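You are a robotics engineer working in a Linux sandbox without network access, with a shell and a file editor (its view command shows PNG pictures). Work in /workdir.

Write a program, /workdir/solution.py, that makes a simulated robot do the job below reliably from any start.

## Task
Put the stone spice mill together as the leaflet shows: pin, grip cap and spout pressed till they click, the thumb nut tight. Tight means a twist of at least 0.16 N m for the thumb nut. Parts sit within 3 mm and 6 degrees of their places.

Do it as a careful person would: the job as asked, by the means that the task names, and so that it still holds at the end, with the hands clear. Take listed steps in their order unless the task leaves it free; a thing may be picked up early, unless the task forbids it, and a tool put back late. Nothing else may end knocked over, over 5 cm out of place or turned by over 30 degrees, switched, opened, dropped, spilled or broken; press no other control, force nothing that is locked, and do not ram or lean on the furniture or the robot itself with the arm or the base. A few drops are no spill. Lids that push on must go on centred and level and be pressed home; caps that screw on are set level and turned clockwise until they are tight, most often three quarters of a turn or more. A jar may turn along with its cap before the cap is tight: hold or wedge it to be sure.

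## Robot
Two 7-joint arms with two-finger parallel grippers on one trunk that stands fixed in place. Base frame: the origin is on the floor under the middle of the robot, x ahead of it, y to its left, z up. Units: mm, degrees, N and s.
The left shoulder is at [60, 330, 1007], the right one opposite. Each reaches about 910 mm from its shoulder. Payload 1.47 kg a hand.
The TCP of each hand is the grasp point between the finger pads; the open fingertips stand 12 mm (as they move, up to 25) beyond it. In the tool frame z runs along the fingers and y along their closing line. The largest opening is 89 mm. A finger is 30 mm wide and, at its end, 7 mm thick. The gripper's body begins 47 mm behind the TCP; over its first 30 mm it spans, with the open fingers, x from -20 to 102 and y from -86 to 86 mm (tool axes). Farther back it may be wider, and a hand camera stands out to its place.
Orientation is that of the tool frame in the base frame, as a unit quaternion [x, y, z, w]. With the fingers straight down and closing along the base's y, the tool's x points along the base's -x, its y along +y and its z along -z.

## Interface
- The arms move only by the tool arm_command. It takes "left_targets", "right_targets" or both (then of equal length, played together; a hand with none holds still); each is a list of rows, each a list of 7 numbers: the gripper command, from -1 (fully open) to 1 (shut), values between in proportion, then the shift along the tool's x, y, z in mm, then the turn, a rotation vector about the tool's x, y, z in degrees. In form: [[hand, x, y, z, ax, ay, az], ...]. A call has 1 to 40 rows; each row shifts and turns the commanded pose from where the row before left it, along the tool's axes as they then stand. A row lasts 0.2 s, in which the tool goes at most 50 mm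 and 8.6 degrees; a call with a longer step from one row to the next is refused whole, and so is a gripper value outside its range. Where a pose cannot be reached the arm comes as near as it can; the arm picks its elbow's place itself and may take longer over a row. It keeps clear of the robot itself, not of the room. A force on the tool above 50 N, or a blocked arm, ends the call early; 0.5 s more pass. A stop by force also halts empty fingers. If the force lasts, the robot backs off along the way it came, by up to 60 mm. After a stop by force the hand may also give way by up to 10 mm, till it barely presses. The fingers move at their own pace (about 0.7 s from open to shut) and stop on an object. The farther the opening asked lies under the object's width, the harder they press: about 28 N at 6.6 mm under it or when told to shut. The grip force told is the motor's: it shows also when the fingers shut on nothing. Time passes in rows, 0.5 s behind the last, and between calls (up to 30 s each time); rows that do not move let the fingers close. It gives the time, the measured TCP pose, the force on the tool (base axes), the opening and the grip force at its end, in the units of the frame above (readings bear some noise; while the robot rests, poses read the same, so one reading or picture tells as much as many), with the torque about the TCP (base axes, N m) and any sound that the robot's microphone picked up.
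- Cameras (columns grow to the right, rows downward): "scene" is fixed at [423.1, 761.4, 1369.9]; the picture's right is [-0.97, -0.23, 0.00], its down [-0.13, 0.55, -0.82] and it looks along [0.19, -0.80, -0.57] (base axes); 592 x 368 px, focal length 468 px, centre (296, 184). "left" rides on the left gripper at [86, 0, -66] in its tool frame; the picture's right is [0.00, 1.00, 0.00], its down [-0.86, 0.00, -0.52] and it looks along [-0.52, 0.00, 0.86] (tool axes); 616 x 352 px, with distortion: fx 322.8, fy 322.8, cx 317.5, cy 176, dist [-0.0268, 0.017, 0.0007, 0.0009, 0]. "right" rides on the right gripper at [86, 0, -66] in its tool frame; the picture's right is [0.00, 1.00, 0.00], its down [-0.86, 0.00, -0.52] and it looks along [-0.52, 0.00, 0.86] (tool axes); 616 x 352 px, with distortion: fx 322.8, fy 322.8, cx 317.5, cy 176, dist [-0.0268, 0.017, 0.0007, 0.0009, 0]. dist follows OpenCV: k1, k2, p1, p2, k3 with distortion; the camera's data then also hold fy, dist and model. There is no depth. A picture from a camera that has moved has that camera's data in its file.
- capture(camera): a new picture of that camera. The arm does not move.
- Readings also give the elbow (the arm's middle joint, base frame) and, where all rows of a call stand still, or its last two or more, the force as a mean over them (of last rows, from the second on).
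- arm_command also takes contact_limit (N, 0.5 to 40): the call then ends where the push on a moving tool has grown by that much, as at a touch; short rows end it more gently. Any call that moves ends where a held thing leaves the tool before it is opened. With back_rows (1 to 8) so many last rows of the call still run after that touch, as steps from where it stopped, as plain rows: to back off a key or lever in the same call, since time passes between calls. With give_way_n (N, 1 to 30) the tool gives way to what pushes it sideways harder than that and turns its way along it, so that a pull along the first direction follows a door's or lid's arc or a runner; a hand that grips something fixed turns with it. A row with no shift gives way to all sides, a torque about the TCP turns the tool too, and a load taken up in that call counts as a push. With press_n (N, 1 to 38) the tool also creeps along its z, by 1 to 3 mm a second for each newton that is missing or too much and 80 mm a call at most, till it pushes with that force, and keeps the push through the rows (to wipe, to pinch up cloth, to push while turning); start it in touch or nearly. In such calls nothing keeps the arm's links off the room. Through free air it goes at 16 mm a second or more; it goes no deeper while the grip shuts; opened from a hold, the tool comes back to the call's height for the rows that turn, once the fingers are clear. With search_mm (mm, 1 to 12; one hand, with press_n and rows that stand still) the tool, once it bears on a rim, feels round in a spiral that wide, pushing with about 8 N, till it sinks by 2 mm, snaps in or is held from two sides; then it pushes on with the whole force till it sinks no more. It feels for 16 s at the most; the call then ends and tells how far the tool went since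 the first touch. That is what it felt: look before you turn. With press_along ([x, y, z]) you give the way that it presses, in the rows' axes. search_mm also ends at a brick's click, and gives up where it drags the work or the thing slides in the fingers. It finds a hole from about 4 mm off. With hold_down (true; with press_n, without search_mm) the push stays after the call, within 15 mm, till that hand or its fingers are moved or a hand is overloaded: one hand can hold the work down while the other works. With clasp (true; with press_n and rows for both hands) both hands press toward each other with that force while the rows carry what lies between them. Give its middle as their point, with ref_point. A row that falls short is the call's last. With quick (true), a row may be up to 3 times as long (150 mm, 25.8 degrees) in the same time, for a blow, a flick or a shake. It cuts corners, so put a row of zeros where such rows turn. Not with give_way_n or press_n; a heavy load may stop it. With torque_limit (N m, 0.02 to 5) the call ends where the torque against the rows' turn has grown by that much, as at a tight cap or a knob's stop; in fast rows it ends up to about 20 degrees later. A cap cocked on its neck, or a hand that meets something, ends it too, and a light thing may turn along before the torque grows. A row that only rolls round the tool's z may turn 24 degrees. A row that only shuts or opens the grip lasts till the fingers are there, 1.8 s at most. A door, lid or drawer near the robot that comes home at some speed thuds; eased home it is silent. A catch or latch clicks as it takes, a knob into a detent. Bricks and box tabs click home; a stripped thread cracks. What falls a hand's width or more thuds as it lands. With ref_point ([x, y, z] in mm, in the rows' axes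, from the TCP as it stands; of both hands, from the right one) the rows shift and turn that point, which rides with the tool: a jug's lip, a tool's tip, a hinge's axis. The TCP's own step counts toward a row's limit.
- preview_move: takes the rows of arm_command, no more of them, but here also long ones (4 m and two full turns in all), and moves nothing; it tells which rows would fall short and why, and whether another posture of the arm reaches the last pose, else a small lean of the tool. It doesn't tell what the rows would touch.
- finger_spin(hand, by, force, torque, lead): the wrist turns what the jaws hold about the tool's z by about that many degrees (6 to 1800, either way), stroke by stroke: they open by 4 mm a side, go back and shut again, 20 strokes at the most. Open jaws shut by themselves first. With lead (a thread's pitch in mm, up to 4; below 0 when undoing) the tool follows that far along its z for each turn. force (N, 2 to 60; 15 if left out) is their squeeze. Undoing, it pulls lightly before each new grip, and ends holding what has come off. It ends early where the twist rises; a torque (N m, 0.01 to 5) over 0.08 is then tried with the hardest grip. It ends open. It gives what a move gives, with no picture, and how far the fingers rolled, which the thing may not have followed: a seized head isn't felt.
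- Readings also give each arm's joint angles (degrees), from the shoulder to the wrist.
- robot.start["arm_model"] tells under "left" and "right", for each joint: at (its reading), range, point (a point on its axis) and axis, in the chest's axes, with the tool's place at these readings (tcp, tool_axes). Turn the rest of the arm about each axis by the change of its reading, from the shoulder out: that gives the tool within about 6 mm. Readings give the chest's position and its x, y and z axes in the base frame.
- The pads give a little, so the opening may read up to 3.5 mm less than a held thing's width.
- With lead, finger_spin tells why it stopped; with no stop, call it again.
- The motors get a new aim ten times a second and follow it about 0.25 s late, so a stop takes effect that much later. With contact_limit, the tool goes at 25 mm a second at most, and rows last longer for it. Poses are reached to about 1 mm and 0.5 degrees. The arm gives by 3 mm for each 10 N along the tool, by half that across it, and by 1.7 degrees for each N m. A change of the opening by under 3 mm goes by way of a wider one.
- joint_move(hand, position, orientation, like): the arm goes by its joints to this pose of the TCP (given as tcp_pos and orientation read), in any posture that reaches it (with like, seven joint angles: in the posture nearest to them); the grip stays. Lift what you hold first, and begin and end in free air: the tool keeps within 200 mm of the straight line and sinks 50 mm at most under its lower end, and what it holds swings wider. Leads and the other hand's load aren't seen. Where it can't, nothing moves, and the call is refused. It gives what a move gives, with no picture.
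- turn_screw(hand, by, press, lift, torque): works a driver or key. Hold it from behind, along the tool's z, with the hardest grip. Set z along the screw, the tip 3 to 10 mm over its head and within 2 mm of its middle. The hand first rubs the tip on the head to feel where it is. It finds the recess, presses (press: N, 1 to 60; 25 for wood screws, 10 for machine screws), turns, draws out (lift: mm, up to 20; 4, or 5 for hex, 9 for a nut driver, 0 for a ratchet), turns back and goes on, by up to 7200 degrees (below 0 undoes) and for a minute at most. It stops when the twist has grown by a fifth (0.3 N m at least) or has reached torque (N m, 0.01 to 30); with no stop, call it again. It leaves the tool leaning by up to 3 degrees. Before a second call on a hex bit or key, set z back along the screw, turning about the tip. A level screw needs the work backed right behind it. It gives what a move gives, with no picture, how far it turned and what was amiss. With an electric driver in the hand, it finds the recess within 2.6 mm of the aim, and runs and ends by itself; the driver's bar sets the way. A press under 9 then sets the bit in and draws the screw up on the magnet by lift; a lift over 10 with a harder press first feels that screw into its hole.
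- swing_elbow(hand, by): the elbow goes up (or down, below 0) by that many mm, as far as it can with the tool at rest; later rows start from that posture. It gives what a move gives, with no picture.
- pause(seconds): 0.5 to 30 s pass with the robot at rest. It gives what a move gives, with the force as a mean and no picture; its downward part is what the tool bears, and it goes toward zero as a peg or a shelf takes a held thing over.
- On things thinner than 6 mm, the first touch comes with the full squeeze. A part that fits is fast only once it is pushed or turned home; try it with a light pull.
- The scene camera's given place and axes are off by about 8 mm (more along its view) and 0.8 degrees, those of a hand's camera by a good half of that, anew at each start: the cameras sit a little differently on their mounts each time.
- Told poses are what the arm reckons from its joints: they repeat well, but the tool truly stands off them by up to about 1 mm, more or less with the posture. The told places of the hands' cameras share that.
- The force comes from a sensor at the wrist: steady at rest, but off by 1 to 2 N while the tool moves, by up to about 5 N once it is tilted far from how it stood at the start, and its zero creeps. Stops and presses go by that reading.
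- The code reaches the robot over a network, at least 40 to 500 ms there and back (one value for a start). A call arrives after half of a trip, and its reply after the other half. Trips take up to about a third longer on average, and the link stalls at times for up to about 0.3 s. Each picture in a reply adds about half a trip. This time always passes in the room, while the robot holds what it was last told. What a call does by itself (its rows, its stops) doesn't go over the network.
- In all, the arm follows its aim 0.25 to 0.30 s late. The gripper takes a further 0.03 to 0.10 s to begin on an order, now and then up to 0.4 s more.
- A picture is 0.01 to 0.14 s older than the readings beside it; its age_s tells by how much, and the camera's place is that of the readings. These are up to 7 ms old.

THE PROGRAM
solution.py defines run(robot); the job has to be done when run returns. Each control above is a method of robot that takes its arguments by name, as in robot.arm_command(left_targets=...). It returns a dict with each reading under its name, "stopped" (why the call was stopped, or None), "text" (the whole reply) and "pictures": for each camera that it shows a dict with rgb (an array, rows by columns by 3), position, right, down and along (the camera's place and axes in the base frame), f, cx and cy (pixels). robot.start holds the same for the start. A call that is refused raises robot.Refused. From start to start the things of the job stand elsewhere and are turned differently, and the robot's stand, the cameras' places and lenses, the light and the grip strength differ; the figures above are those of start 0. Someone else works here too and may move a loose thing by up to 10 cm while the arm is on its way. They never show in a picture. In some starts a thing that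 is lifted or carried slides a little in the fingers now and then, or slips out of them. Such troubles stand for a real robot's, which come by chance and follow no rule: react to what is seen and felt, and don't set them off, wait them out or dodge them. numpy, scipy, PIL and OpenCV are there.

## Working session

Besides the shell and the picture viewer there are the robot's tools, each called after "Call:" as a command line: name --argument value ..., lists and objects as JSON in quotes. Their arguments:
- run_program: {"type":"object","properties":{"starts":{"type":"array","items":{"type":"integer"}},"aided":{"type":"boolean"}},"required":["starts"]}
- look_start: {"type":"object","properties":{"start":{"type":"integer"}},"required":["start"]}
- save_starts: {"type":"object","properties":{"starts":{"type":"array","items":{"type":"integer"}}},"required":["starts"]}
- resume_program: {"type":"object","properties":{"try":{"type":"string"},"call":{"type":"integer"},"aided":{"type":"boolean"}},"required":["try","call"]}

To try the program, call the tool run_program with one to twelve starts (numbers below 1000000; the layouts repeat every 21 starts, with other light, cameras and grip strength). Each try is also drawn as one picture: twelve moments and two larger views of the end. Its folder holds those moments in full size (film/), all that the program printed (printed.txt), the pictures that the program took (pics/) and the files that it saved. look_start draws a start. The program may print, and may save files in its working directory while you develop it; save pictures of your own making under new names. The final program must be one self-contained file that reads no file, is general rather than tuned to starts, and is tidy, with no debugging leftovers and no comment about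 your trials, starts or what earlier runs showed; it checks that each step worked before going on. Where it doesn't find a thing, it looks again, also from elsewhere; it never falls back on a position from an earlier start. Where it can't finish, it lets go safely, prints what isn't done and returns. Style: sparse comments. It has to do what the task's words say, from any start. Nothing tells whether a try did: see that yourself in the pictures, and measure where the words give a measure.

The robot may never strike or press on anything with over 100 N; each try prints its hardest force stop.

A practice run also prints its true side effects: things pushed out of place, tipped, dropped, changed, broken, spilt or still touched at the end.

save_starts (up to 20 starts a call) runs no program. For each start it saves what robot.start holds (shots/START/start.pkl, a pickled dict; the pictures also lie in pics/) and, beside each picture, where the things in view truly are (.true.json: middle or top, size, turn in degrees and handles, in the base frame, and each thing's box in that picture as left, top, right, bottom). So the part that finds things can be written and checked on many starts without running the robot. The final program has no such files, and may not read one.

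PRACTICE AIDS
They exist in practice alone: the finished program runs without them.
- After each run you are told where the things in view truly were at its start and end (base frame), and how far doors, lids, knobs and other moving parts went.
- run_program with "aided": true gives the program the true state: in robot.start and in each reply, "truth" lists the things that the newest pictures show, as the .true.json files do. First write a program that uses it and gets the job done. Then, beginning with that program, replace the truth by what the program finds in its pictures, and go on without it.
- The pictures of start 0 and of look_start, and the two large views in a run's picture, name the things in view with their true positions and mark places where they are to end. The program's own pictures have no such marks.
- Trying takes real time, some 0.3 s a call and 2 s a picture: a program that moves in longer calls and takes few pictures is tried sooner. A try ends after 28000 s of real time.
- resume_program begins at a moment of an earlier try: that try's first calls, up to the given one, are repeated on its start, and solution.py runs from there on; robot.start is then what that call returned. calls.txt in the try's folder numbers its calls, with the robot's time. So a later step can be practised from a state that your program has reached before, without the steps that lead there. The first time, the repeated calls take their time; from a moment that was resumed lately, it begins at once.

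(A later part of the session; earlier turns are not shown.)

Call:
run_program --starts '[154,157,159,160,161,162,163,164,165,166,167,181]'

```text
start 154: the program ran to its end; ended at 1044 s after 378 calls; force stops 0; side effects: chakki bar on the floor; picture: runs/034_start154/film.png
truly, at the start (base frame, mm): spice mill base middle [697.0, 66.0, 782.0], turned -132.0 degrees; top millstone middle [910.0, 209.0, 778.0], turned -118.0 degrees; brass spacer middle [636.0, 214.0, 738.0], turned 87.0 degrees; drive bar middle [583.0, 146.0, 740.0], turned -129.0 degrees; steel washer middle [534.0, -130.0, 745.0], turned -135.0 degrees; leather washer middle [488.0, -85.0, 745.0], turned -135.0 degrees; mill grip middle [693.0, 247.0, 757.0], turned 105.0 degrees; flour cup middle [685.0, -315.0, 748.0], turned -6.0 degrees; flour sieve middle [411.0, -17.0, 740.0], turned 78.0 degrees; pivot pin middle [584.0, -180.0, 773.0], turned 135.0 degrees; thumb nut middle [496.0, 32.0, 739.0], turned 74.0 degrees; grip cap middle [825.0, 368.0, 739.0], turned -5.0 degrees; flour spout middle [569.0, -52.0, 739.0], turned -54.0 degrees; parts rest middle [531.0, -127.0, 743.0], turned 135.0 degrees
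truly, at the end (base frame, mm): spice mill base middle [697.0, 66.0, 782.0], turned -132.0 degrees; top millstone middle [720.0, 93.0, 882.0], turned -132.0 degrees; brass spacer middle [721.0, 93.0, 842.0], turned 81.0 degrees; drive bar middle [425.0, 425.0, 8.0], turned 81.0 degrees; steel washer middle [534.0, -130.0, 745.0], turned -135.0 degrees; leather washer middle [488.0, -85.0, 745.0], turned -135.0 degrees; mill grip middle [693.0, 247.0, 757.0], turned 105.0 degrees; flour cup middle [685.0, -315.0, 748.0], turned -6.0 degrees; flour sieve middle [411.0, -17.0, 740.0], turned 78.0 degrees; pivot pin middle [720.0, 92.0, 850.0], turned 150.0 degrees; thumb nut middle [496.0, 32.0, 739.0], turned 74.0 degrees; grip cap middle [825.0, 368.0, 739.0], turned -5.0 degrees; flour spout middle [569.0, -52.0, 739.0], turned -54.0 degrees; parts rest middle [531.0, -127.0, 743.0], turned 135.0 degrees
drive bar: the drive bar slipped out of the fingers
drive bar: the drive bar is not in sight
drive bar: the drive bar is not in sight
drive bar: the drive bar is not in sight
drive bar: the drive bar is not in sight
drive bar: the drive bar is not in sight
drive bar: the drive bar is not in sight
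drive bar: the drive bar is not in sight
drive bar: the drive bar is not in sight
drive bar: the drive bar is not in sight
Stopped: the drive bar could not be fitted.
Not done: drive bar, steel washer, thumb nut, leather washer, mill grip, grip cap, flour cup, flour sieve, flour spout.

start 157: the program ran to its end; ended at 690 s after 242 calls; force stops 0; side effects: none; picture: runs/034_start157/film.png
truly, at the start (base frame, mm): spice mill base middle [690.0, 7.0, 782.0], turned -90.0 degrees; top millstone middle [738.0, 234.0, 778.0], turned -63.0 degrees; brass spacer middle [817.0, 36.0, 738.0], turned 120.0 degrees; drive bar middle [558.0, 292.0, 740.0], turned -114.0 degrees; steel washer middle [628.0, -250.0, 745.0], turned -98.0 degrees; leather washer middle [563.0, -241.0, 745.0], turned -98.0 degrees; mill grip middle [599.0, 194.0, 757.0], turned -164.0 degrees; flour cup middle [798.0, -236.0, 748.0], turned 80.0 degrees; flour sieve middle [531.0, -75.0, 740.0], turned 6.0 degrees; pivot pin middle [697.0, -260.0, 773.0], turned 172.0 degrees; thumb nut middle [808.0, -171.0, 739.0], turned 6.0 degrees; grip cap middle [552.0, 167.0, 739.0], turned -90.0 degrees; flour spout middle [712.0, -164.0, 739.0], turned -53.0 degrees; kulfi stick middle [556.0, 414.0, 798.0], turned -90.0 degrees; kulfi stick middle [556.0, 450.0, 798.0], turned -90.0 degrees; kulfi stick middle [556.0, 486.0, 798.0], turned -90.0 degrees
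truly, at the end (base frame, mm): spice mill base middle [616.0, 13.0, 782.0], turned -84.0 degrees; top millstone middle [613.0, 48.0, 882.0], turned -85.0 degrees; drive bar middle [613.0, 48.0, 860.0], turned -85.0 degrees; steel washer middle [613.0, 48.0, 872.0], turned -49.0 degrees; leather washer middle [569.0, 43.0, 862.0], turned -126.0 degrees; mill grip middle [568.0, 44.0, 892.0], turned -159.0 degrees; flour cup middle [625.0, -71.0, 766.0], turned 173.0 degrees; flour sieve middle [625.0, -70.0, 787.0], turned 68.0 degrees; thumb nut middle [613.0, 48.0, 884.0], turned -54.0 degrees; grip cap middle [569.0, 44.0, 931.0], turned -14.0 degrees; flour spout middle [622.0, -43.0, 821.0], turned -85.0 degrees; kulfi stick middle [556.0, 414.0, 798.0], turned -90.0 degrees; kulfi stick middle [556.0, 450.0, 798.0], turned -90.0 degrees; kulfi stick middle [556.0, 486.0, 798.0], turned -90.0 degrees; kulfi stick middle [556.0, 522.0, 798.0], turned -90.0 degrees; kulfi stick middle [556.0, 558.0, 798.0], turned -90.0 degrees
The mill is assembled.

start 159: the program ran to its end; ended at 720 s after 241 calls; force stops 0; side effects: none; picture: runs/034_start159/film.png
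truly, at the start (base frame, mm): spice mill base middle [699.0, 44.0, 782.0], turned -92.0 degrees; top millstone middle [709.0, 260.0, 778.0], turned -87.0 degrees; brass spacer middle [539.0, 148.0, 738.0], turned 146.0 degrees; drive bar middle [527.0, 336.0, 740.0], turned 101.0 degrees; steel washer middle [750.0, -223.0, 745.0], turned -85.0 degrees; leather washer middle [685.0, -228.0, 745.0], turned -85.0 degrees; mill grip middle [601.0, 237.0, 757.0], turned -104.0 degrees; flour cup middle [771.0, -138.0, 748.0], turned -17.0 degrees; flour sieve middle [670.0, -150.0, 740.0], turned -90.0 degrees; pivot pin middle [820.0, -217.0, 773.0], turned -175.0 degrees; thumb nut middle [543.0, 99.0, 739.0], turned -158.0 degrees; grip cap middle [546.0, -25.0, 739.0], turned 66.0 degrees; flour spout middle [587.0, -140.0, 739.0], turned 144.0 degrees; kulfi stick middle [556.0, 464.0, 798.0], turned -90.0 degrees; kulfi stick middle [556.0, 500.0, 798.0], turned -90.0 degrees; kulfi stick middle [556.0, 536.0, 798.0], turned -90.0 degrees
truly, at the end (base frame, mm): spice mill base middle [699.0, 44.0, 782.0], turned -92.0 degrees; top millstone middle [700.0, 79.0, 882.0], turned -92.0 degrees; drive bar middle [700.0, 79.0, 860.0], turned 88.0 degrees; steel washer middle [700.0, 80.0, 872.0], turned 66.0 degrees; leather washer middle [657.0, 81.0, 862.0], turned -132.0 degrees; mill grip middle [656.0, 80.0, 892.0], turned -111.0 degrees; flour cup middle [696.0, -40.0, 766.0], turned 40.0 degrees; flour sieve middle [696.0, -40.0, 787.0], turned -31.0 degrees; thumb nut middle [700.0, 79.0, 884.0], turned -30.0 degrees; grip cap middle [656.0, 80.0, 931.0], turned 74.0 degrees; flour spout middle [698.0, -11.0, 821.0], turned -92.0 degrees; kulfi stick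 middle [556.0, 464.0, 798.0], turned -90.0 degrees; kulfi stick middle [556.0, 500.0, 798.0], turned -90.0 degrees; kulfi stick middle [556.0, 536.0, 798.0], turned -90.0 degrees; kulfi stick middle [556.0, 572.0, 798.0], turned -90.0 degrees; kulfi stick middle [556.0, 608.0, 798.0], turned -90.0 degrees
The mill is assembled.

start 160: the program ran to its end; ended at 704 s after 229 calls; force stops 0; side effects: none; picture: runs/034_start160/film.png
truly, at the start (base frame, mm): spice mill base middle [702.0, 69.0, 782.0], turned 92.0 degrees; top millstone middle [801.0, 361.0, 778.0], turned 76.0 degrees; brass spacer middle [517.0, -75.0, 738.0], turned 123.0 degrees; drive bar middle [667.0, 260.0, 740.0], turned -84.0 degrees; steel washer middle [752.0, -212.0, 745.0], turned -94.0 degrees; leather washer middle [687.0, -208.0, 745.0], turned -94.0 degrees; mill grip middle [768.0, 248.0, 757.0], turned 97.0 degrees; flour cup middle [692.0, -115.0, 748.0], turned -64.0 degrees; flour sieve middle [578.0, -145.0, 740.0], turned -57.0 degrees; pivot pin middle [822.0, -217.0, 773.0], turned 176.0 degrees; thumb nut middle [567.0, 0.0, 739.0], turned -178.0 degrees; grip cap middle [529.0, 50.0, 739.0], turned 63.0 degrees; flour spout middle [597.0, 248.0, 739.0], turned -151.0 degrees; kulfi stick middle [556.0, 464.0, 798.0], turned -90.0 degrees; kulfi stick middle [556.0, 500.0, 798.0], turned -90.0 degrees; kulfi stick middle [556.0, 536.0, 798.0], turned -90.0 degrees
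truly, at the end (base frame, mm): spice mill base middle [702.0, 69.0, 782.0], turned 92.0 degrees; top millstone middle [704.0, 34.0, 882.0], turned 92.0 degrees; drive bar middle [703.0, 34.0, 860.0], turned -89.0 degrees; steel washer middle [703.0, 34.0, 872.0], turned -90.0 degrees; leather washer middle [748.0, 35.0, 862.0], turned -131.0 degrees; mill grip middle [748.0, 35.0, 892.0], turned 74.0 degrees; flour sieve middle [698.0, 153.0, 787.0], turned -82.0 degrees; thumb nut middle [703.0, 34.0, 884.0], turned 93.0 degrees; grip cap middle [748.0, 35.0, 931.0], turned 70.0 degrees; flour spout middle [700.0, 124.0, 821.0], turned 92.0 degrees; kulfi stick middle [556.0, 464.0, 798.0], turned -90.0 degrees; kulfi stick middle [556.0, 500.0, 798.0], turned -90.0 degrees; kulfi stick middle [556.0, 536.0, 798.0], turned -90.0 degrees; kulfi stick middle [556.0, 572.0, 798.0], turned -90.0 degrees; kulfi stick middle [556.0, 608.0, 798.0], turned -90.0 degrees; stick holder middle [554.0, 575.0, 744.0], turned -90.0 degrees
The mill is assembled.

start 161: the program ran to its end; ended at 797 s after 281 calls; force stops 0; side effects: none; picture: runs/034_start161/film.png
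truly, at the start (base frame, mm): spice mill base middle [702.0, 21.0, 782.0], turned -84.0 degrees; top millstone middle [764.0, 306.0, 778.0], turned -178.0 degrees; brass spacer middle [775.0, 192.0, 738.0], turned -3.0 degrees; drive bar middle [540.0, -99.0, 740.0], turned -132.0 degrees; steel washer middle [675.0, -273.0, 745.0], turned -93.0 degrees; leather washer middle [610.0, -270.0, 745.0], turned -93.0 degrees; mill grip middle [580.0, 215.0, 757.0], turned 42.0 degrees; flour cup middle [757.0, -167.0, 748.0], turned 33.0 degrees; flour sieve middle [660.0, -164.0, 740.0], turned 100.0 degrees; pivot pin middle [745.0, -276.0, 773.0], turned 177.0 degrees; thumb nut middle [539.0, 43.0, 739.0], turned 151.0 degrees; grip cap middle [645.0, 184.0, 739.0], turned -166.0 degrees; flour spout middle [529.0, -170.0, 739.0], turned 166.0 degrees; kulfi stick middle [556.0, 414.0, 798.0], turned -90.0 degrees; kulfi stick middle [556.0, 450.0, 798.0], turned -90.0 degrees; kulfi stick middle [556.0, 486.0, 798.0], turned -90.0 degrees
truly, at the end (base frame, mm): spice mill base middle [701.0, 21.0, 782.0], turned -84.0 degrees; top millstone middle [698.0, 56.0, 882.0], turned -85.0 degrees; drive bar middle [698.0, 56.0, 860.0], turned 97.0 degrees; steel washer middle [697.0, 55.0, 872.0], turned -141.0 degrees; leather washer middle [654.0, 51.0, 862.0], turned -124.0 degrees; mill grip middle [654.0, 51.0, 892.0], turned 34.0 degrees; flour cup middle [709.0, -62.0, 766.0], turned 98.0 degrees; flour sieve middle [709.0, -63.0, 787.0], turned 165.0 degrees; thumb nut middle [698.0, 56.0, 884.0], turned 85.0 degrees; grip cap middle [654.0, 51.0, 931.0], turned -175.0 degrees; flour spout middle [707.0, -34.0, 821.0], turned -85.0 degrees; stick holder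 middle [554.0, 525.0, 744.0], turned -90.0 degrees; green mould lid middle [665.0, 425.0, 739.0], turned 180.0 degrees
top stone: the top stone is not where it should be
drive bar: the drive bar slipped out of the fingers
The mill is assembled.

start 162: the program ran to its end; ended at 584 s after 220 calls; force stops 0; side effects: none; picture: runs/034_start162/film.png
truly, at the start (base frame, mm): spice mill base middle [666.0, 66.0, 782.0], turned -141.0 degrees; top millstone middle [848.0, 237.0, 778.0], turned 142.0 degrees; brass spacer middle [591.0, 172.0, 738.0], turned -50.0 degrees; drive bar middle [668.0, 271.0, 740.0], turned -146.0 degrees; steel washer middle [472.0, -169.0, 745.0], turned -136.0 degrees; leather washer middle [427.0, -123.0, 745.0], turned -136.0 degrees; mill grip middle [628.0, 214.0, 757.0], turned 21.0 degrees; flour cup middle [489.0, -30.0, 748.0], turned 69.0 degrees; flour sieve middle [359.0, -31.0, 740.0], turned -143.0 degrees; pivot pin middle [521.0, -219.0, 773.0], turned 134.0 degrees; thumb nut middle [406.0, 12.0, 739.0], turned -55.0 degrees; grip cap middle [670.0, 350.0, 739.0], turned -25.0 degrees; flour spout middle [515.0, 141.0, 739.0], turned 159.0 degrees; parts rest middle [469.0, -166.0, 743.0], turned 134.0 degrees; spice mill leaflet middle [788.0, -118.0, 863.0], turned -135.0 degrees
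truly, at the end (base frame, mm): spice mill base middle [666.0, 66.0, 782.0], turned -141.0 degrees; top millstone middle [693.0, 89.0, 882.0], turned -140.0 degrees; drive bar middle [693.0, 89.0, 860.0], turned -140.0 degrees; steel washer middle [693.0, 89.0, 872.0], turned -102.0 degrees; leather washer middle [665.0, 123.0, 862.0], turned -45.0 degrees; mill grip middle [665.0, 123.0, 892.0], turned 32.0 degrees; flour sieve middle [602.0, 14.0, 787.0], turned -75.0 degrees; thumb nut middle [693.0, 89.0, 884.0], turned -160.0 degrees; grip cap middle [665.0, 123.0, 931.0], turned -46.0 degrees; flour spout middle [623.0, 31.0, 821.0], turned -141.0 degrees; parts rest middle [469.0, -166.0, 743.0], turned 134.0 degrees
The mill is assembled.

start 163: the program ran to its end; ended at 659 s after 236 calls; force stops 0; side effects: none; picture: runs/034_start163/film.png
truly, at the start (base frame, mm): spice mill base middle [690.0, 107.0, 782.0], turned -90.0 degrees; top millstone middle [743.0, 342.0, 778.0], turned -69.0 degrees; brass spacer middle [633.0, 259.0, 738.0], turned 170.0 degrees; drive bar middle [527.0, 301.0, 740.0], turned -102.0 degrees; steel washer middle [679.0, -151.0, 745.0], turned -91.0 degrees; leather washer middle [614.0, -149.0, 745.0], turned -91.0 degrees; mill grip middle [534.0, 132.0, 757.0], turned 126.0 degrees; flour cup middle [778.0, -81.0, 748.0], turned -89.0 degrees; flour sieve middle [653.0, -74.0, 740.0], turned -9.0 degrees; pivot pin middle [749.0, -152.0, 773.0], turned 179.0 degrees; thumb nut middle [548.0, 83.0, 739.0], turned -93.0 degrees; grip cap middle [635.0, 309.0, 739.0], turned -160.0 degrees; flour spout middle [548.0, -48.0, 739.0], turned 1.0 degrees; parts rest middle [674.0, -150.0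, 743.0], turned 179.0 degrees; kulfi stick middle [556.0, 514.0, 798.0], turned -90.0 degrees
truly, at the end (base frame, mm): spice mill base middle [690.0, 107.0, 782.0], turned -90.0 degrees; top millstone middle [689.0, 142.0, 882.0], turned -90.0 degrees; drive bar middle [690.0, 143.0, 860.0], turned -90.0 degrees; steel washer middle [690.0, 142.0, 872.0], turned -134.0 degrees; leather washer middle [645.0, 142.0, 862.0], turned -39.0 degrees; mill grip middle [645.0, 142.0, 892.0], turned 136.0 degrees; flour sieve middle [690.0, 21.0, 787.0], turned 33.0 degrees; thumb nut middle [690.0, 142.0, 884.0], turned -158.0 degrees; grip cap middle [645.0, 142.0, 931.0], turned -170.0 degrees; flour spout middle [690.0, 52.0, 821.0], turned -90.0 degrees
flour spout: the flour spout slipped out of the fingers
The mill is assembled.

start 164: the program ran to its end; ended at 697 s after 233 calls; force stops 0; side effects: none; picture: runs/034_start164/film.png
truly, at the start (base frame, mm): spice mill base middle [720.0, 70.0, 782.0], turned -131.0 degrees; top millstone middle [909.0, 220.0, 778.0], turned -114.0 degrees; brass spacer middle [803.0, 352.0, 738.0], turned 179.0 degrees; drive bar middle [725.0, 311.0, 740.0], turned -29.0 degrees; steel washer middle [566.0, -191.0, 745.0], turned -136.0 degrees; leather washer middle [522.0, -144.0, 745.0], turned -136.0 degrees; mill grip middle [578.0, 115.0, 757.0], turned 148.0 degrees; flour cup middle [622.0, -107.0, 748.0], turned 130.0 degrees; flour sieve middle [549.0, -25.0, 740.0], turned -94.0 degrees; pivot pin middle [615.0, -241.0, 773.0], turned 134.0 degrees; thumb nut middle [372.0, -24.0, 739.0], turned -117.0 degrees; grip cap middle [669.0, 243.0, 739.0], turned 104.0 degrees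; flour spout middle [509.0, 66.0, 739.0], turned -154.0 degrees; parts rest middle [563.0, -187.0, 743.0], turned 134.0 degrees
truly, at the end (base frame, mm): spice mill base middle [720.0, 70.0, 782.0], turned -131.0 degrees; top millstone middle [742.0, 97.0, 882.0], turned -131.0 degrees; drive bar middle [743.0, 97.0, 860.0], turned 50.0 degrees; steel washer middle [743.0, 97.0, 872.0], turned -100.0 degrees; leather washer middle [708.0, 125.0, 862.0], turned -172.0 degrees; mill grip middle [708.0, 126.0, 892.0], turned 163.0 degrees; flour cup middle [665.0, 7.0, 766.0], turned 151.0 degrees; flour sieve middle [665.0, 7.0, 787.0], turned -89.0 degrees; thumb nut middle [743.0, 97.0, 884.0], turned 160.0 degrees; grip cap middle [709.0, 125.0, 931.0], turned 103.0 degrees; flour spout middle [683.0, 28.0, 821.0], turned -131.0 degrees; parts rest middle [563.0, -187.0, 743.0], turned 134.0 degrees
The mill is assembled.

start 165: the program ran to its end; ended at 686 s after 236 calls; force stops 0; side effects: none; picture: runs/034_start165/film.png
truly, at the start (base frame, mm): spice mill base middle [664.0, 3.0, 782.0], turned -91.0 degrees; top millstone middle [759.0, 244.0, 778.0], turned -76.0 degrees; brass spacer middle [621.0, 234.0, 738.0], turned 24.0 degrees; drive bar middle [594.0, 185.0, 740.0], turned 17.0 degrees; steel washer middle [790.0, -273.0, 745.0], turned -80.0 degrees; leather washer middle [726.0, -284.0, 745.0], turned -80.0 degrees; mill grip middle [640.0, 329.0, 757.0], turned 8.0 degrees; flour cup middle [524.0, -24.0, 748.0], turned -74.0 degrees; flour sieve middle [664.0, -175.0, 740.0], turned -81.0 degrees; pivot pin middle [859.0, -261.0, 773.0], turned -170.0 degrees; thumb nut middle [554.0, -302.0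, 739.0], turned 83.0 degrees; grip cap middle [548.0, 261.0, 739.0], turned -7.0 degrees; flour spout middle [582.0, -213.0, 739.0], turned 35.0 degrees
truly, at the end (base frame, mm): spice mill base middle [663.0, 3.0, 782.0], turned -91.0 degrees; top millstone middle [664.0, 38.0, 882.0], turned -91.0 degrees; drive bar middle [664.0, 37.0, 860.0], turned -90.0 degrees; leather washer middle [620.0, 38.0, 862.0], turned -2.0 degrees; mill grip middle [620.0, 39.0, 892.0], turned -6.0 degrees; flour cup middle [663.0, -80.0, 766.0], turned -31.0 degrees; flour sieve middle [663.0, -80.0, 787.0], turned -36.0 degrees; thumb nut middle [664.0, 38.0, 884.0], turned 27.0 degrees; grip cap middle [620.0, 39.0, 931.0], turned -17.0 degrees; flour spout middle [663.0, -53.0, 821.0], turned -91.0 degrees; kulfi stick middle [556.0, 414.0, 798.0], turned -90.0 degrees; kulfi stick middle [556.0, 450.0, 798.0], turned -90.0 degrees; kulfi stick middle [556.0, 486.0, 798.0], turned -90.0 degrees; kulfi stick middle [556.0, 522.0, 798.0], turned -90.0 degrees; stick holder middle [554.0, 525.0, 744.0], turned -90.0 degrees; green mould lid middle [665.0, 425.0, 739.0], turned 180.0 degrees
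drive bar: the drive bar slipped out of the fingers
The mill is assembled.

start 166: the program ran to its end; ended at 647 s after 229 calls; force stops 0; side effects: none; picture: runs/034_start166/film.png
truly, at the start (base frame, mm): spice mill base middle [691.0, -7.0, 782.0], turned -92.0 degrees; top millstone middle [756.0, 236.0, 778.0], turned -77.0 degrees; brass spacer middle [566.0, 192.0, 738.0], turned -61.0 degrees; drive bar middle [594.0, 298.0, 740.0], turned 69.0 degrees; steel washer middle [698.0, -278.0, 745.0], turned -97.0 degrees; leather washer middle [633.0, -270.0, 745.0], turned -97.0 degrees; mill grip middle [632.0, 238.0, 757.0], turned 74.0 degrees; flour cup middle [785.0, -199.0, 748.0], turned -75.0 degrees; flour sieve middle [539.0, 18.0, 740.0], turned 175.0 degrees; pivot pin middle [767.0, -287.0, 773.0], turned 173.0 degrees; thumb nut middle [887.0, -272.0, 739.0], turned -72.0 degrees; grip cap middle [511.0, 312.0, 739.0], turned -164.0 degrees; flour spout middle [546.0, -186.0, 739.0], turned -53.0 degrees; kulfi stick middle [556.0, 414.0, 798.0], turned -90.0 degrees; kulfi stick middle [556.0, 450.0, 798.0], turned -90.0 degrees; kulfi stick middle [556.0, 486.0, 798.0], turned -90.0 degrees
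truly, at the end (base frame, mm): spice mill base middle [691.0, -7.0, 782.0], turned -92.0 degrees; top millstone middle [692.0, 28.0, 882.0], turned -92.0 degrees; drive bar middle [692.0, 28.0, 860.0], turned 89.0 degrees; steel washer middle [692.0, 28.0, 872.0], turned -144.0 degrees; leather washer middle [648.0, 29.0, 862.0], turned -138.0 degrees; mill grip middle [648.0, 29.0, 892.0], turned 63.0 degrees; flour sieve middle [688.0, -91.0, 788.0], turned -152.0 degrees; thumb nut middle [692.0, 28.0, 884.0], turned -106.0 degrees; grip cap middle [648.0, 29.0, 931.0], turned 170.0 degrees; flour spout middle [690.0, -62.0, 821.0], turned -91.0 degrees; kulfi stick middle [556.0, 414.0, 798.0], turned -90.0 degrees; kulfi stick middle [556.0, 450.0, 798.0], turned -90.0 degrees; kulfi stick middle [556.0, 486.0, 798.0], turned -90.0 degrees; stick holder middle [554.0, 525.0, 744.0], turned -90.0 degrees; green mould lid middle [665.0, 425.0, 739.0], turned 180.0 degrees; orange mould lid middle [665.0, 505.0, 739.0], turned 180.0 degrees
brass spacer: the brass spacer is not where it should be
The mill is assembled.

start 167: the program ran to its end; ended at 707 s after 228 calls; force stops 0; side effects: none; picture: runs/034_start167/film.png
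truly, at the start (base frame, mm): spice mill base middle [711.0, -5.0, 782.0], turned -89.0 degrees; top millstone middle [723.0, 206.0, 778.0], turned -80.0 degrees; brass spacer middle [655.0, 314.0, 738.0], turned 51.0 degrees; drive bar middle [580.0, 233.0, 740.0], turned 69.0 degrees; steel washer middle [695.0, -260.0, 745.0], turned -93.0 degrees; leather washer middle [630.0, -257.0, 745.0], turned -93.0 degrees; mill grip middle [538.0, 93.0, 757.0], turned -17.0 degrees; flour cup middle [724.0, -184.0, 748.0], turned -101.0 degrees; flour sieve middle [569.0, -126.0, 740.0], turned -93.0 degrees; pivot pin middle [765.0, -263.0, 773.0], turned 177.0 degrees; thumb nut middle [833.0, -303.0, 739.0], turned 151.0 degrees; grip cap middle [514.0, 202.0, 739.0], turned -140.0 degrees; flour spout middle [563.0, 24.0, 739.0], turned 120.0 degrees; kulfi stick middle [556.0, 414.0, 798.0], turned -90.0 degrees; kulfi stick middle [556.0, 450.0, 798.0], turned -90.0 degrees; kulfi stick middle [556.0, 486.0, 798.0], turned -90.0 degrees
truly, at the end (base frame, mm): spice mill base middle [711.0, -5.0, 782.0], turned -89.0 degrees; top millstone middle [710.0, 29.0, 882.0], turned -90.0 degrees; drive bar middle [710.0, 30.0, 860.0], turned 90.0 degrees; steel washer middle [711.0, 30.0, 872.0], turned -147.0 degrees; leather washer middle [666.0, 29.0, 862.0], turned -133.0 degrees; mill grip middle [666.0, 29.0, 892.0], turned -3.0 degrees; flour cup middle [713.0, -89.0, 766.0], turned -40.0 degrees; flour sieve middle [713.0, -89.0, 787.0], turned -32.0 degrees; thumb nut middle [711.0, 30.0, 884.0], turned 129.0 degrees; grip cap middle [666.0, 29.0, 931.0], turned -149.0 degrees; flour spout middle [712.0, -60.0, 821.0], turned -89.0 degrees; kulfi stick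 middle [556.0, 414.0, 798.0], turned -90.0 degrees; kulfi stick middle [556.0, 450.0, 798.0], turned -90.0 degrees; kulfi stick middle [556.0, 486.0, 798.0], turned -90.0 degrees; kulfi stick middle [556.0, 522.0, 798.0], turned -90.0 degrees; kulfi stick middle [556.0, 558.0, 798.0], turned -90.0 degrees
The mill is assembled.

start 181: the program ran to its end; ended at 654 s after 234 calls; force stops 0; side effects: none; picture: runs/034_start181/film.png
truly, at the start (base frame, mm): spice mill base middle [702.0, 69.0, 782.0], turned 92.0 degrees; top millstone middle [801.0, 361.0, 778.0], turned 76.0 degrees; brass spacer middle [517.0, -75.0, 738.0], turned 123.0 degrees; drive bar middle [667.0, 260.0, 740.0], turned -84.0 degrees; steel washer middle [752.0, -212.0, 745.0], turned -94.0 degrees; leather washer middle [687.0, -208.0, 745.0], turned -94.0 degrees; mill grip middle [768.0, 248.0, 757.0], turned 97.0 degrees; flour cup middle [692.0, -115.0, 748.0], turned -64.0 degrees; flour sieve middle [578.0, -145.0, 740.0], turned -57.0 degrees; pivot pin middle [822.0, -217.0, 773.0], turned 176.0 degrees; thumb nut middle [567.0, 0.0, 739.0], turned -178.0 degrees; grip cap middle [529.0, 50.0, 739.0], turned 63.0 degrees; flour spout middle [597.0, 248.0, 739.0], turned -151.0 degrees; kulfi stick middle [556.0, 464.0, 798.0], turned -90.0 degrees; kulfi stick middle [556.0, 500.0, 798.0], turned -90.0 degrees; kulfi stick middle [556.0, 536.0, 798.0], turned -90.0 degrees
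truly, at the end (base frame, mm): spice mill base middle [702.0, 69.0, 782.0], turned 92.0 degrees; top millstone middle [704.0, 35.0, 882.0], turned 91.0 degrees; drive bar middle [703.0, 34.0, 860.0], turned -89.0 degrees; steel washer middle [703.0, 33.0, 872.0], turned -89.0 degrees; leather washer middle [749.0, 36.0, 862.0], turned -132.0 degrees; mill grip middle [749.0, 36.0, 892.0], turned 74.0 degrees; flour sieve middle [700.0, 153.0, 787.0], turned -81.0 degrees; thumb nut middle [703.0, 34.0, 884.0], turned 120.0 degrees; grip cap middle [748.0, 36.0, 931.0], turned 70.0 degrees; flour spout middle [700.0, 124.0, 821.0], turned 90.0 degrees; kulfi stick middle [556.0, 464.0, 798.0], turned -90.0 degrees; kulfi stick middle [556.0, 500.0, 798.0], turned -90.0 degrees; kulfi stick middle [556.0, 536.0, 798.0], turned -90.0 degrees; kulfi stick middle [556.0, 572.0, 798.0], turned -90.0 degrees; kulfi stick middle [556.0, 608.0, 798.0], turned -90.0 degrees; stick holder middle [554.0, 575.0, 744.0], turned -90.0 degrees
The mill is assembled.
```

```bash
cd /workdir; md5sum solution.py; wc -l solution.py; ls runs | tail -15; cat runs/034_start154/printed.txt | tail -40
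```

```text
42bcc8968196200c4ead11e079f80bea  solution.py
2100 solution.py
031_start139
032_start139
033_start118
034_start154
034_start157
034_start159
034_start160
034_start161
034_start162
034_start163
034_start164
034_start165
034_start166
034_start167
034_start181
drive bar: the drive bar slipped out of the fingers
drive bar: the drive bar is not in sight
drive bar: the drive bar is not in sight
drive bar: the drive bar is not in sight
drive bar: the drive bar is not in sight
drive bar: the drive bar is not in sight
drive bar: the drive bar is not in sight
drive bar: the drive bar is not in sight
drive bar: the drive bar is not in sight
drive bar: the drive bar is not in sight
Stopped: the drive bar could not be fitted.
Not done: drive bar, steel washer, thumb nut, leather washer, mill grip, grip cap, flour cup, flour sieve, flour spout.
```

View /workdir/runs/034_start154/film.png

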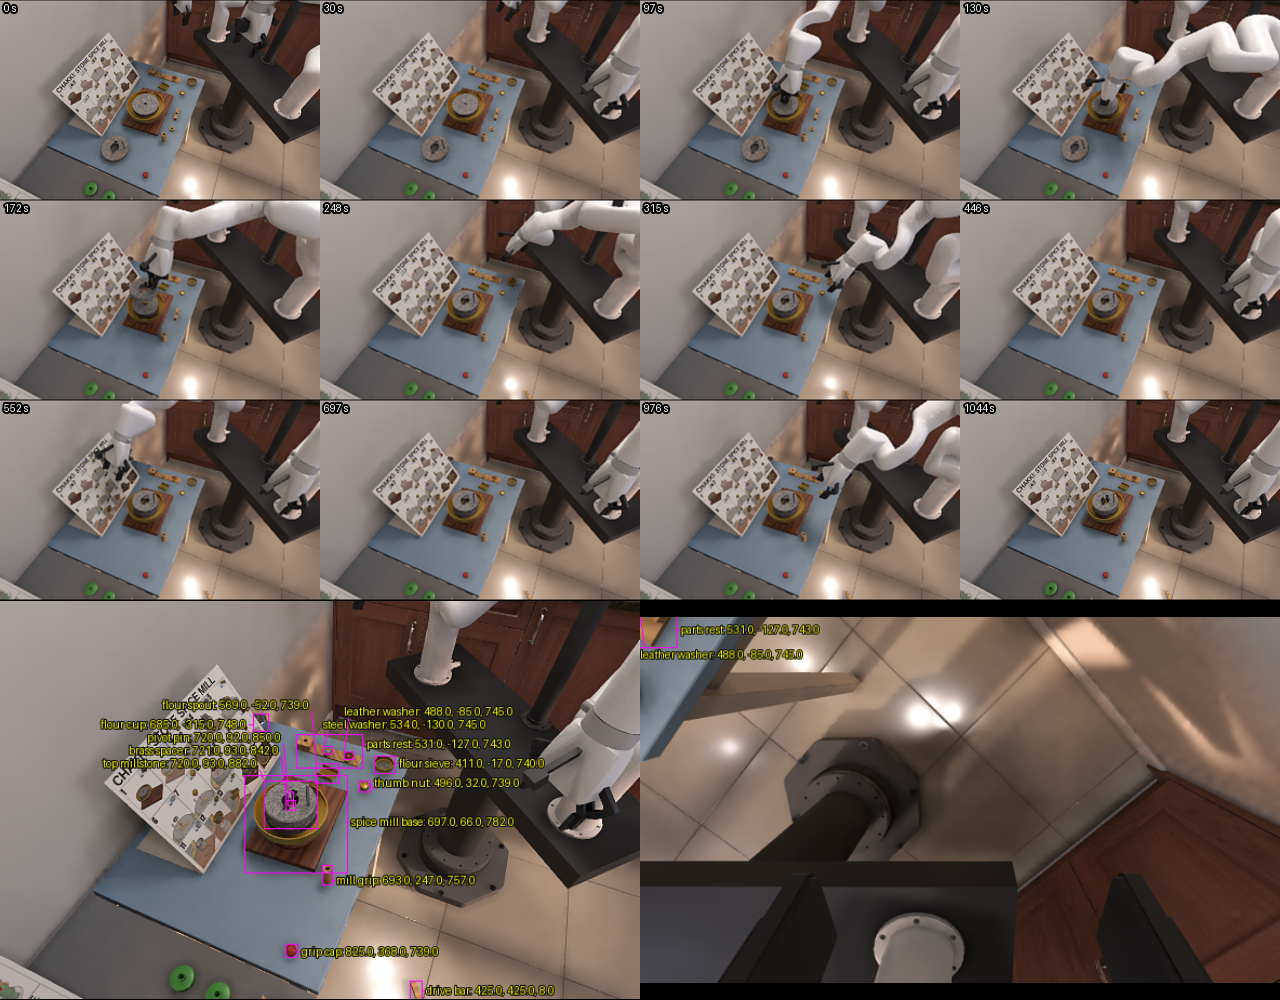

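```bash
cd /workdir; ls runs/034_start154; grep -n "" runs/034_start154/calls.txt | awk -F'[ :]+' '1' | sed -n 1,400p | cut -c1-220 | grep -n -i -E "left the|slip|thud|stop" | head -30; echo; head -3 runs/034_start154/calls.txt | cut -c1-300
```

```text
calls.txt
film
film.png
pics
printed.txt
solution.py

1 7.5 s arm_command
2 7.7 s capture
3 10.4 s arm_command
```

```bash
cd /workdir; cat dev/40_plan.py
```

```text
Grasp = namedtuple("Grasp", "cost hand width opening point shallow tool key")
Landing = namedtuple("Landing", "cost place")
Move = namedtuple("Move", "cost name grasp stop slide", defaults=(np.inf, None, None, None, False))
DROPS = {"steel": (0, 4, 8, 12), "leather": (0, 4, 8, 12, 18)}
STEADY = {"pin": 4, "grip": 12, "bar": 20, "nut": 25, "stone": 25, "cap": 32, "spacer": 32}
ROOM_TO_GRASP, ROOM_TO_RELEASE = 14, 9

# Where to take hold of the heavy things to slide them: the stone by its peg, the mill by its tray's rim.
HANDLES = {
    "stone": [(8, (0, -45, 38), ANY, 0)],
    "base": [(4, spin(a) @ [84, 0, 0] + 91 * UP, (a + 90, a + 270), 0) for a in range(45, 316, 15)],
}


def dragged(name, at, handle, shift):
    """The frames that a thing goes through as it is drawn along; the stone swings about its peg."""
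    way = [at]
    for _ in range(8):
        point = way[-1] @ handle
        swing = np.degrees(np.cross(unit((point - way[-1].p) * LEVEL), shift / 8)[2] / 86) * (name == "stone")
        way.append(moved(way[-1], [*shift / 8, 0, 0, swing], Frame(point)))
    return way[::2]


def leaning(lean):
    return ((lean - 14) / 12) ** 2


def holds_of(name, at):
    """Ways to hold a part as it stands or lies."""
    if at.tilt < 6 or name == "stone":
        return HOLDS[name]
    shape = SHAPES[name]
    size = shape.high - shape.low
    if name in KEYED:
        lines = zip(at.R.T, size, [True] * 3)
    elif 20 < at.tilt < 160:
        lines = [(np.cross(UP, at.R[:, 2]), size[0], False), (at.R[:, 2], size[2], True)]
    else:
        lines = [(spin(a)[0], size[0], False) for a in range(0, 180, 20)]
    holds = []
    for (line, width, flat), depth in product(lines, (12, 6, 3.3, 1.2, -3)):
        if abs(line[2]) < 0.4 and width < 70 and (flat or depth > 0):
            across = np.degrees(np.arctan2(line[1], line[0])) - at.yaw + 90
            holds.append((width, at.inverse @ (at @ shape.middle - depth * UP), (across, across + 180), 12 / max(depth, 0.6)))
    return holds


class Planner:
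    """Chooses the hand and its poses so that a part is taken and set down within reach and clear of all else."""

    def __init__(self, scene, hands):
        self.scene, self.hands, self.fine = scene, hands, False

    def headings(self):
        return range(0, 360, 5 if self.fine else 15)

    def rise(self, name, at):
        """How far a part has to be raised there to be in free air."""
        seat = name in SEATS and self.scene.seat(name)
        seated = seat and np.linalg.norm((seat.p - at.p) * [1, 1, 0.1]) < 8
        return 22 + (SEATS[name][2] + 12 * (name == "stone") if seated else 15 * (name == "pin"))

    def obstacles(self, name, at):
        """What the fingers have to stay clear of as they take hold of a thing."""
        solids = self.scene.solids([name] * (at.tilt > 6))
        return solids[solids[:, 5] >= 0] if name == "base" else solids

    def grasps(self, name, at, holds=None):
        fallen, rise, solids, found = at.tilt > 6, self.rise(name, at), self.obstacles(name, at), []
        room = ROOM_TO_RELEASE if self.fine or name == "base" else ROOM_TO_GRASP
        lowest = (at @ SHAPES[name].points)[:, 2].min()
        leans = range(-28 * fallen, 22 if name == "base" else 50, 3 if self.fine else 7)
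        holds = enumerate(holds or holds_of(name, at))
        for hand, (index, (width, point, headings, penalty)), lean in product(self.hands, holds, leans):
            shallow = 0 < (at @ point)[2] - lowest < 2.2
            for heading in headings or self.headings():
                tool = grasp_at(at @ point, width, at.yaw + heading, lean, shallow)
                cost = hand.strain(tool, solids, width + room, rise) + penalty + leaning(lean)
                if cost < np.inf:
                    key = hand.name, index, lean, heading * (name in KEYED)
                    found.append(Grasp(cost, hand, width, width + room, point, shallow, tool, key))
        return sorted(found, key=first)

    def landing(self, name, hand, hold, width, goal):
        """The best frame in which the hand lets go of the part at its goal."""
        solids, rise, best = self.scene.solids([name]), self.rise(name, goal), Landing(np.inf, None)
        yaws = [0] if goal.tilt > 0.5 else range(0, 360, KEYED[name]) if name in KEYED else self.headings()
        for drop in DROPS.get(name, (0,)):
            if drop / 2 > best.cost:
                break
            places = [Frame(goal.p + drop * UP, goal.R @ spin(yaw)) for yaw in yaws]
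            costs = [hand.strain(at @ hold.inverse, solids, width + ROOM_TO_RELEASE, rise - drop) + drop / 2 for at in places]
            best = min(best, *map(Landing, costs, places), key=first)
        return best

    def transfer(self, name, stop=None, grasps=None):
        """The best direct way to take a part to a stop, or else to its seat."""
        at, best, known = self.scene.things[name], Move(), {}
        for grasp in self.grasps(name, at) if grasps is None else grasps:
            if grasp.cost >= best.cost:
                break
            if grasp.key not in known:
                goal = stop or self.scene.seat(name)
                known[grasp.key] = self.landing(name, grasp.hand, grasp.tool.inverse @ at, grasp.width, goal).cost
            best = min(best, Move(grasp.cost + known[grasp.key], name, grasp, stop), key=first)
        return best

    def free_spots(self, name, near, shun=()):
        """Places on the table with room round the part, the roomiest and nearest first."""
        scene, (_, _, length, width, radius, _) = self.scene, SOLIDS[name][0]
        radius += np.hypot(length, width)
        grid, room = scene.room((*scene.solids([name]), *shun))
        room = np.minimum(room, scene.inset(grid) + max(5, radius - 30)) - radius
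        far = np.min([np.linalg.norm((grid - hand.shoulder)[:, :2], axis=1) for hand in self.hands], 0)
        cost = np.linalg.norm(grid - near, axis=1) / 25 + np.maximum(0, far - 620) / 4 - np.minimum(room, 55)
        usable = (room > 12) & (far > 380)
        return spread(grid[usable], cost[usable], 70)

    def supposing(self, name, at, then, without=()):
        """What a plan would give if the thing stood in that frame, and some others were gone."""
        before = self.scene.things
        self.scene.things = {other: place for other, place in before.items() if other not in without}
        self.scene.put(name, at)
        result = then()
        self.scene.things = before
        return result

    def relay(self, name):
        """The cheapest way by a stop on the table."""
        at, best = self.scene.things[name], Move()
        grasps = self.grasps(name, at)
        for spot in self.free_spots(name, (at.p + self.scene.seat(name).p) / 2)[:7 if grasps else 0]:
            for yaw in range(0, KEYED.get(name, 1), 30):
                move = self.transfer(name, Frame(spot, spin(yaw)), grasps)
                if move.cost + 8 < best.cost:
                    onward = self.supposing(name, move.stop, lambda: self.transfer(name).cost)
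                    best = min(best, move._replace(cost=move.cost + 8 + min(onward, 150)), key=first)
            if best.cost < 35:
                break
        return best

    def righting(self, name):
        """The move that turns a fallen part upright, or nearly so, or at least sets it down ready for that."""
        scene, at, best = self.scene, self.scene.things[name], Move()
        solids, spots = scene.solids([name]), self.free_spots(name, at.p)[:4]
        for grasp, lean in product(self.grasps(name, at), range(-42, 57, 7)):
            hand, hold = grasp.hand, grasp.tool.inverse @ at
            tilt = Frame(R=attitude(0, lean) @ hold.R).tilt
            tilt = min(tilt, 180 - tilt) if name in FLIPPABLE else tilt
            gain = tilt / 2 if tilt < STEADY.get(name, 45) else 25 + abs(tilt - 88) / 2 if tilt < 103 and at.tilt > 120 else 90
            cost = grasp.cost + gain + leaning(lean) / 3
            if cost >= best.cost or gain == 90 and abs(tilt - at.tilt) > 4:
                continue
            for (rank, spot), bearing in product(enumerate(spots), range(-120, 121, 30)):
                stop = posed(name, attitude(hand.radial(spot) + bearing, lean) @ hold.R, spot, scene.table_z)
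                outward = (tilt > 60) * (1 + stop.R[:, 2] @ spin(hand.radial(spot))[:, 0])
                strain = hand.strain(stop @ hold.inverse, solids, grasp.width + ROOM_TO_RELEASE, 30)
                best = min(best, Move(cost + strain + rank + 8 * outward, name, grasp, stop), key=first)
        return best

    def access(self, name):
        """What it costs to get at a part and on with it."""
        at = self.scene.things[name]
        grasps = self.grasps(name, at)
        taking = min(map(first, grasps), default=np.inf)
        return min(self.transfer(name, None, grasps).cost, taking + 40) if at.tilt < 6 else taking

    def movable(self, name):
        """The other parts that stand free on the table."""
        return [other for other, at in self.scene.things.items()
                if other in SEATS and other != name and at.tilt < 6 and not self.scene.carriers.get(other)]

    def aside(self, other, name, shun=()):
        """The best move of one part to a spot that is well away from another, and clear of the shunned solids."""
        at, keep_free = self.scene.things[other], (*self.scene.things[name].p[:2], 0, 0, 0, 75, 0)
        grasps = self.grasps(other, at)
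        spots = self.free_spots(other, at.p, [keep_free, *shun])[:3 if grasps else 0]
        return min((self.transfer(other, Frame(spot, at.R), grasps) for spot in spots), key=first, default=Move())

    def clearing(self, name):
        """The move that takes a loose part out of this one's way."""
        things, now, best = self.scene.things, self.access(name), Move()
        for other in self.movable(name):
            if np.linalg.norm(things[other].p - things[name].p) < 130 and (move := self.aside(other, name)).cost < best.cost:
                onward = self.supposing(other, move.stop, lambda: self.access(name))
                if onward < now - 10:
                    best = min(best, move._replace(cost=move.cost + onward + 15), key=first)
        return best

    def in_way(self, thing, way):
        """The things that the stone or the mill would meet as it slides through these frames."""
        scene, balls = self.scene, part_balls(thing)
        rim = balls[balls[:, 2] > 0] * [1, 1, 0, 0] + [0, 0, 3, 0]
        others = {other: np.array(scene.solids_of(other)) for other in scene.things if other not in (thing, *scene.riders(thing))}
        gaps = {other: [scene.gap(carried(at, rim), solids) for at in way] for other, solids in others.items()}
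        return [other for other, (now, *later) in gaps.items() if min(later) < min(now, 4) - 0.5]

    def sliding(self, thing, name, distances):
        """The slide of the stone or the mill that best brings a part within reach, or the move that makes way for it."""
        scene, at, now, best = self.scene, self.scene.things[thing], self.access(name), Move()
        grasps = self.grasps(thing, at, HANDLES[thing])[:40]
        for distance, direction in product(distances, range(0, 360, 15 if thing == name else 30)):
            way = dragged(thing, at, HANDLES[thing][0][1], distance * spin(direction)[:, 0])
            stop, blockers = way[-1], self.in_way(thing, way)
            if scene.inset(stop.p) < 50 or not set(blockers) <= set(self.movable(name)):
                continue
            others = scene.solids([thing, *scene.riders(thing), *blockers])
            for grasp in grasps:
                pull = unit((stop @ grasp.point - at @ grasp.point) * LEVEL) @ unit((at @ grasp.point - at.p) * LEVEL)
                cost = (grasp.cost + grasp.hand.strain(stop @ at.inverse @ grasp.tool, others, grasp.opening, 70)
                        + distance / 10 + 8 * (1 - pull) + 12 * len(blockers) + 20)
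                if cost < best.cost:
                    onward = self.supposing(thing, stop, lambda: self.access(name), blockers)
                    if onward < now - 10 and cost + onward < best.cost:
                        swept = [solid for frame in way for solid in self.supposing(thing, frame, lambda: scene.solids_of(thing))]
                        move = self.aside(blockers[0], name, swept) if blockers else Move(0, thing, grasp, stop, True)
                        best = move._replace(cost=cost + onward) if move.grasp else best
                    break
        return best

    def choose(self, name):
        """The next move for a part; the roundabout ones are tried only while nothing easy has turned up."""
        plain = [(self.righting, 80)] if self.scene.things[name].tilt > 6 else [(self.transfer, 25), (self.relay, 45)]
        options = [(plan, fine, enough) for plan, enough in plain for fine in (False, True)]
        options += [(self.clearing, False, 60), (lambda name: self.sliding("base", name, (40, 85)), False, 80)]
        if name == "stone":
            options.insert(-2, (lambda name: self.sliding(name, name, (40, 80, 130, 180)), False, 70))
        best = Move()
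        for plan, self.fine, enough in options:
            best = min(best, plan(name), key=first)
            if best.cost < enough:
                break
        self.fine = True
        LOG("plan", name, round(best.cost, 1), best.name, best.grasp and (best.grasp.key, round(best.grasp.hand.bearing(best.grasp.tool))), best.stop and (best.stop.p.round(), round(best.stop.tilt)), best.slide)
        return best

    def strokes(self, point):
        """The hand, lean and headings for the longest clockwise stroke on the nut."""
        solids, best = self.scene.solids(["nut"]), (np.inf,)
        for hand, lean in product(self.hands, range(0, 31, 6)):
            headings = hand.radial(point) + np.arange(130, -131, -5)
            strains = np.array([hand.strain(grasp_at(point, 27, h, lean), solids, 27 + ROOM_TO_RELEASE, 25) for h in headings])
            for a, b in combinations(range(len(headings)), 2):
                cost = strains[a:b + 1].max() + lean / 10 + 500 / (b - a)
                best = min(best, (cost, hand, lean, headings[a], headings[b]), key=first)
        if best[0] == np.inf:
            raise Trouble("no hand can turn the thumb nut")
        return best[1:]
```

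```bash
cd /workdir; ls runs/034_start154/pics | grep png | tr '\n' ' ' | cut -c1-2500; echo; awk '$2>165 && $2<260' runs/034_start154/calls.txt | tr '\n' ';' | cut -c1-3000
```

```text
000_left.png 000_right.png 000_scene.png 003_left.png 005_left.png 008_left.png 010_left.png 013_left.png 017_right.png 019_right.png 022_right.png 024_right.png 027_right.png 031_right.png 038_right.png 042_right.png 046_left.png 053_left.png 057_left.png 060_left.png 066_left.png 068_left.png 075_left.png 077_left.png 080_left.png 082_left.png 084_left.png 086_left.png 089_left.png 091_left.png 093_left.png 096_left.png 104_left.png 106_left.png 109_left.png 111_left.png 113_left.png 115_left.png 118_left.png 120_left.png 122_left.png 125_left.png 127_left.png 129_left.png 133_right.png 135_right.png 139_right.png 142_left.png 145_left.png 148_left.png 150_left.png 152_left.png 155_left.png 157_left.png 159_left.png 162_left.png 165_right.png 167_right.png 171_right.png 174_left.png 176_left.png 180_left.png 182_left.png 184_left.png 186_left.png 188_left.png 191_left.png 193_left.png 195_left.png 197_left.png 201_right.png 203_right.png 206_right.png 211_left.png 213_left.png 216_left.png 218_left.png 221_left.png 223_left.png 226_left.png 228_left.png 231_left.png 233_left.png 235_left.png 238_right.png 241_right.png 244_right.png 247_left.png 249_left.png 251_left.png 254_left.png 257_left.png 260_left.png 263_left.png 267_left.png 270_left.png 272_left.png 277_left.png 279_left.png 281_left.png 284_right.png 286_right.png 289_right.png 293_left.png 295_left.png 297_left.png 301_left.png 303_left.png 305_left.png 307_left.png 310_left.png 312_left.png 314_left.png 316_left.png 319_right.png 321_right.png 324_right.png 328_left.png 330_left.png 333_left.png 335_left.png 337_left.png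 339_left.png 342_left.png 345_left.png 347_left.png 349_left.png 351_left.png 354_right.png 356_right.png 359_right.png 363_left.png 365_left.png 367_left.png 369_left.png 371_left.png 373_left.png 376_left.png 378_left.png 380_left.png 383_left.png 385_left.png 388_right.png 390_right.png 393_right.png 396_left.png 398_left.png 400_left.png 403_left.png 405_left.png 407_left.png 410_left.png 412_left.png 414_left.png 416_left.png 418_left.png 422_right.png 424_right.png 

55 167.3 s arm_command;56 172.1 s arm_command;57 172.4 s capture;58 180.2 s arm_command;59 180.4 s capture;60 182.7 s arm_command;61 183.0 s capture;62 185.3 s arm_command;63 185.5 s capture;64 187.8 s arm_command;65 188.1 s capture;66 190.4 s arm_command;67 190.6 s capture;68 192.9 s arm_command;69 193.1 s capture;70 195.5 s arm_command;71 195.7 s capture;72 200.9 s arm_command;73 201.1 s capture;74 205.0 s arm_command;75 205.2 s capture;76 207.8 s arm_command;77 209.3 s arm_command;78 211.1 s arm_command;79 215.3 s arm_command;80 217.0 s arm_command;81 221.1 s arm_command;82 221.2 s capture;83 227.7 s arm_command;84 228.0 s capture;85 232.4 s arm_command;86 232.7 s capture;87 235.5 s arm_command;88 235.7 s capture;89 239.2 s arm_command;90 239.5 s capture;91 243.5 s arm_command;92 243.7 s capture;93 248.2 s arm_command;94 248.4 s capture;95 251.3 s arm_command;96 251.5 s capture;97 259.7 s arm_command;98 259.9 s capture;
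```

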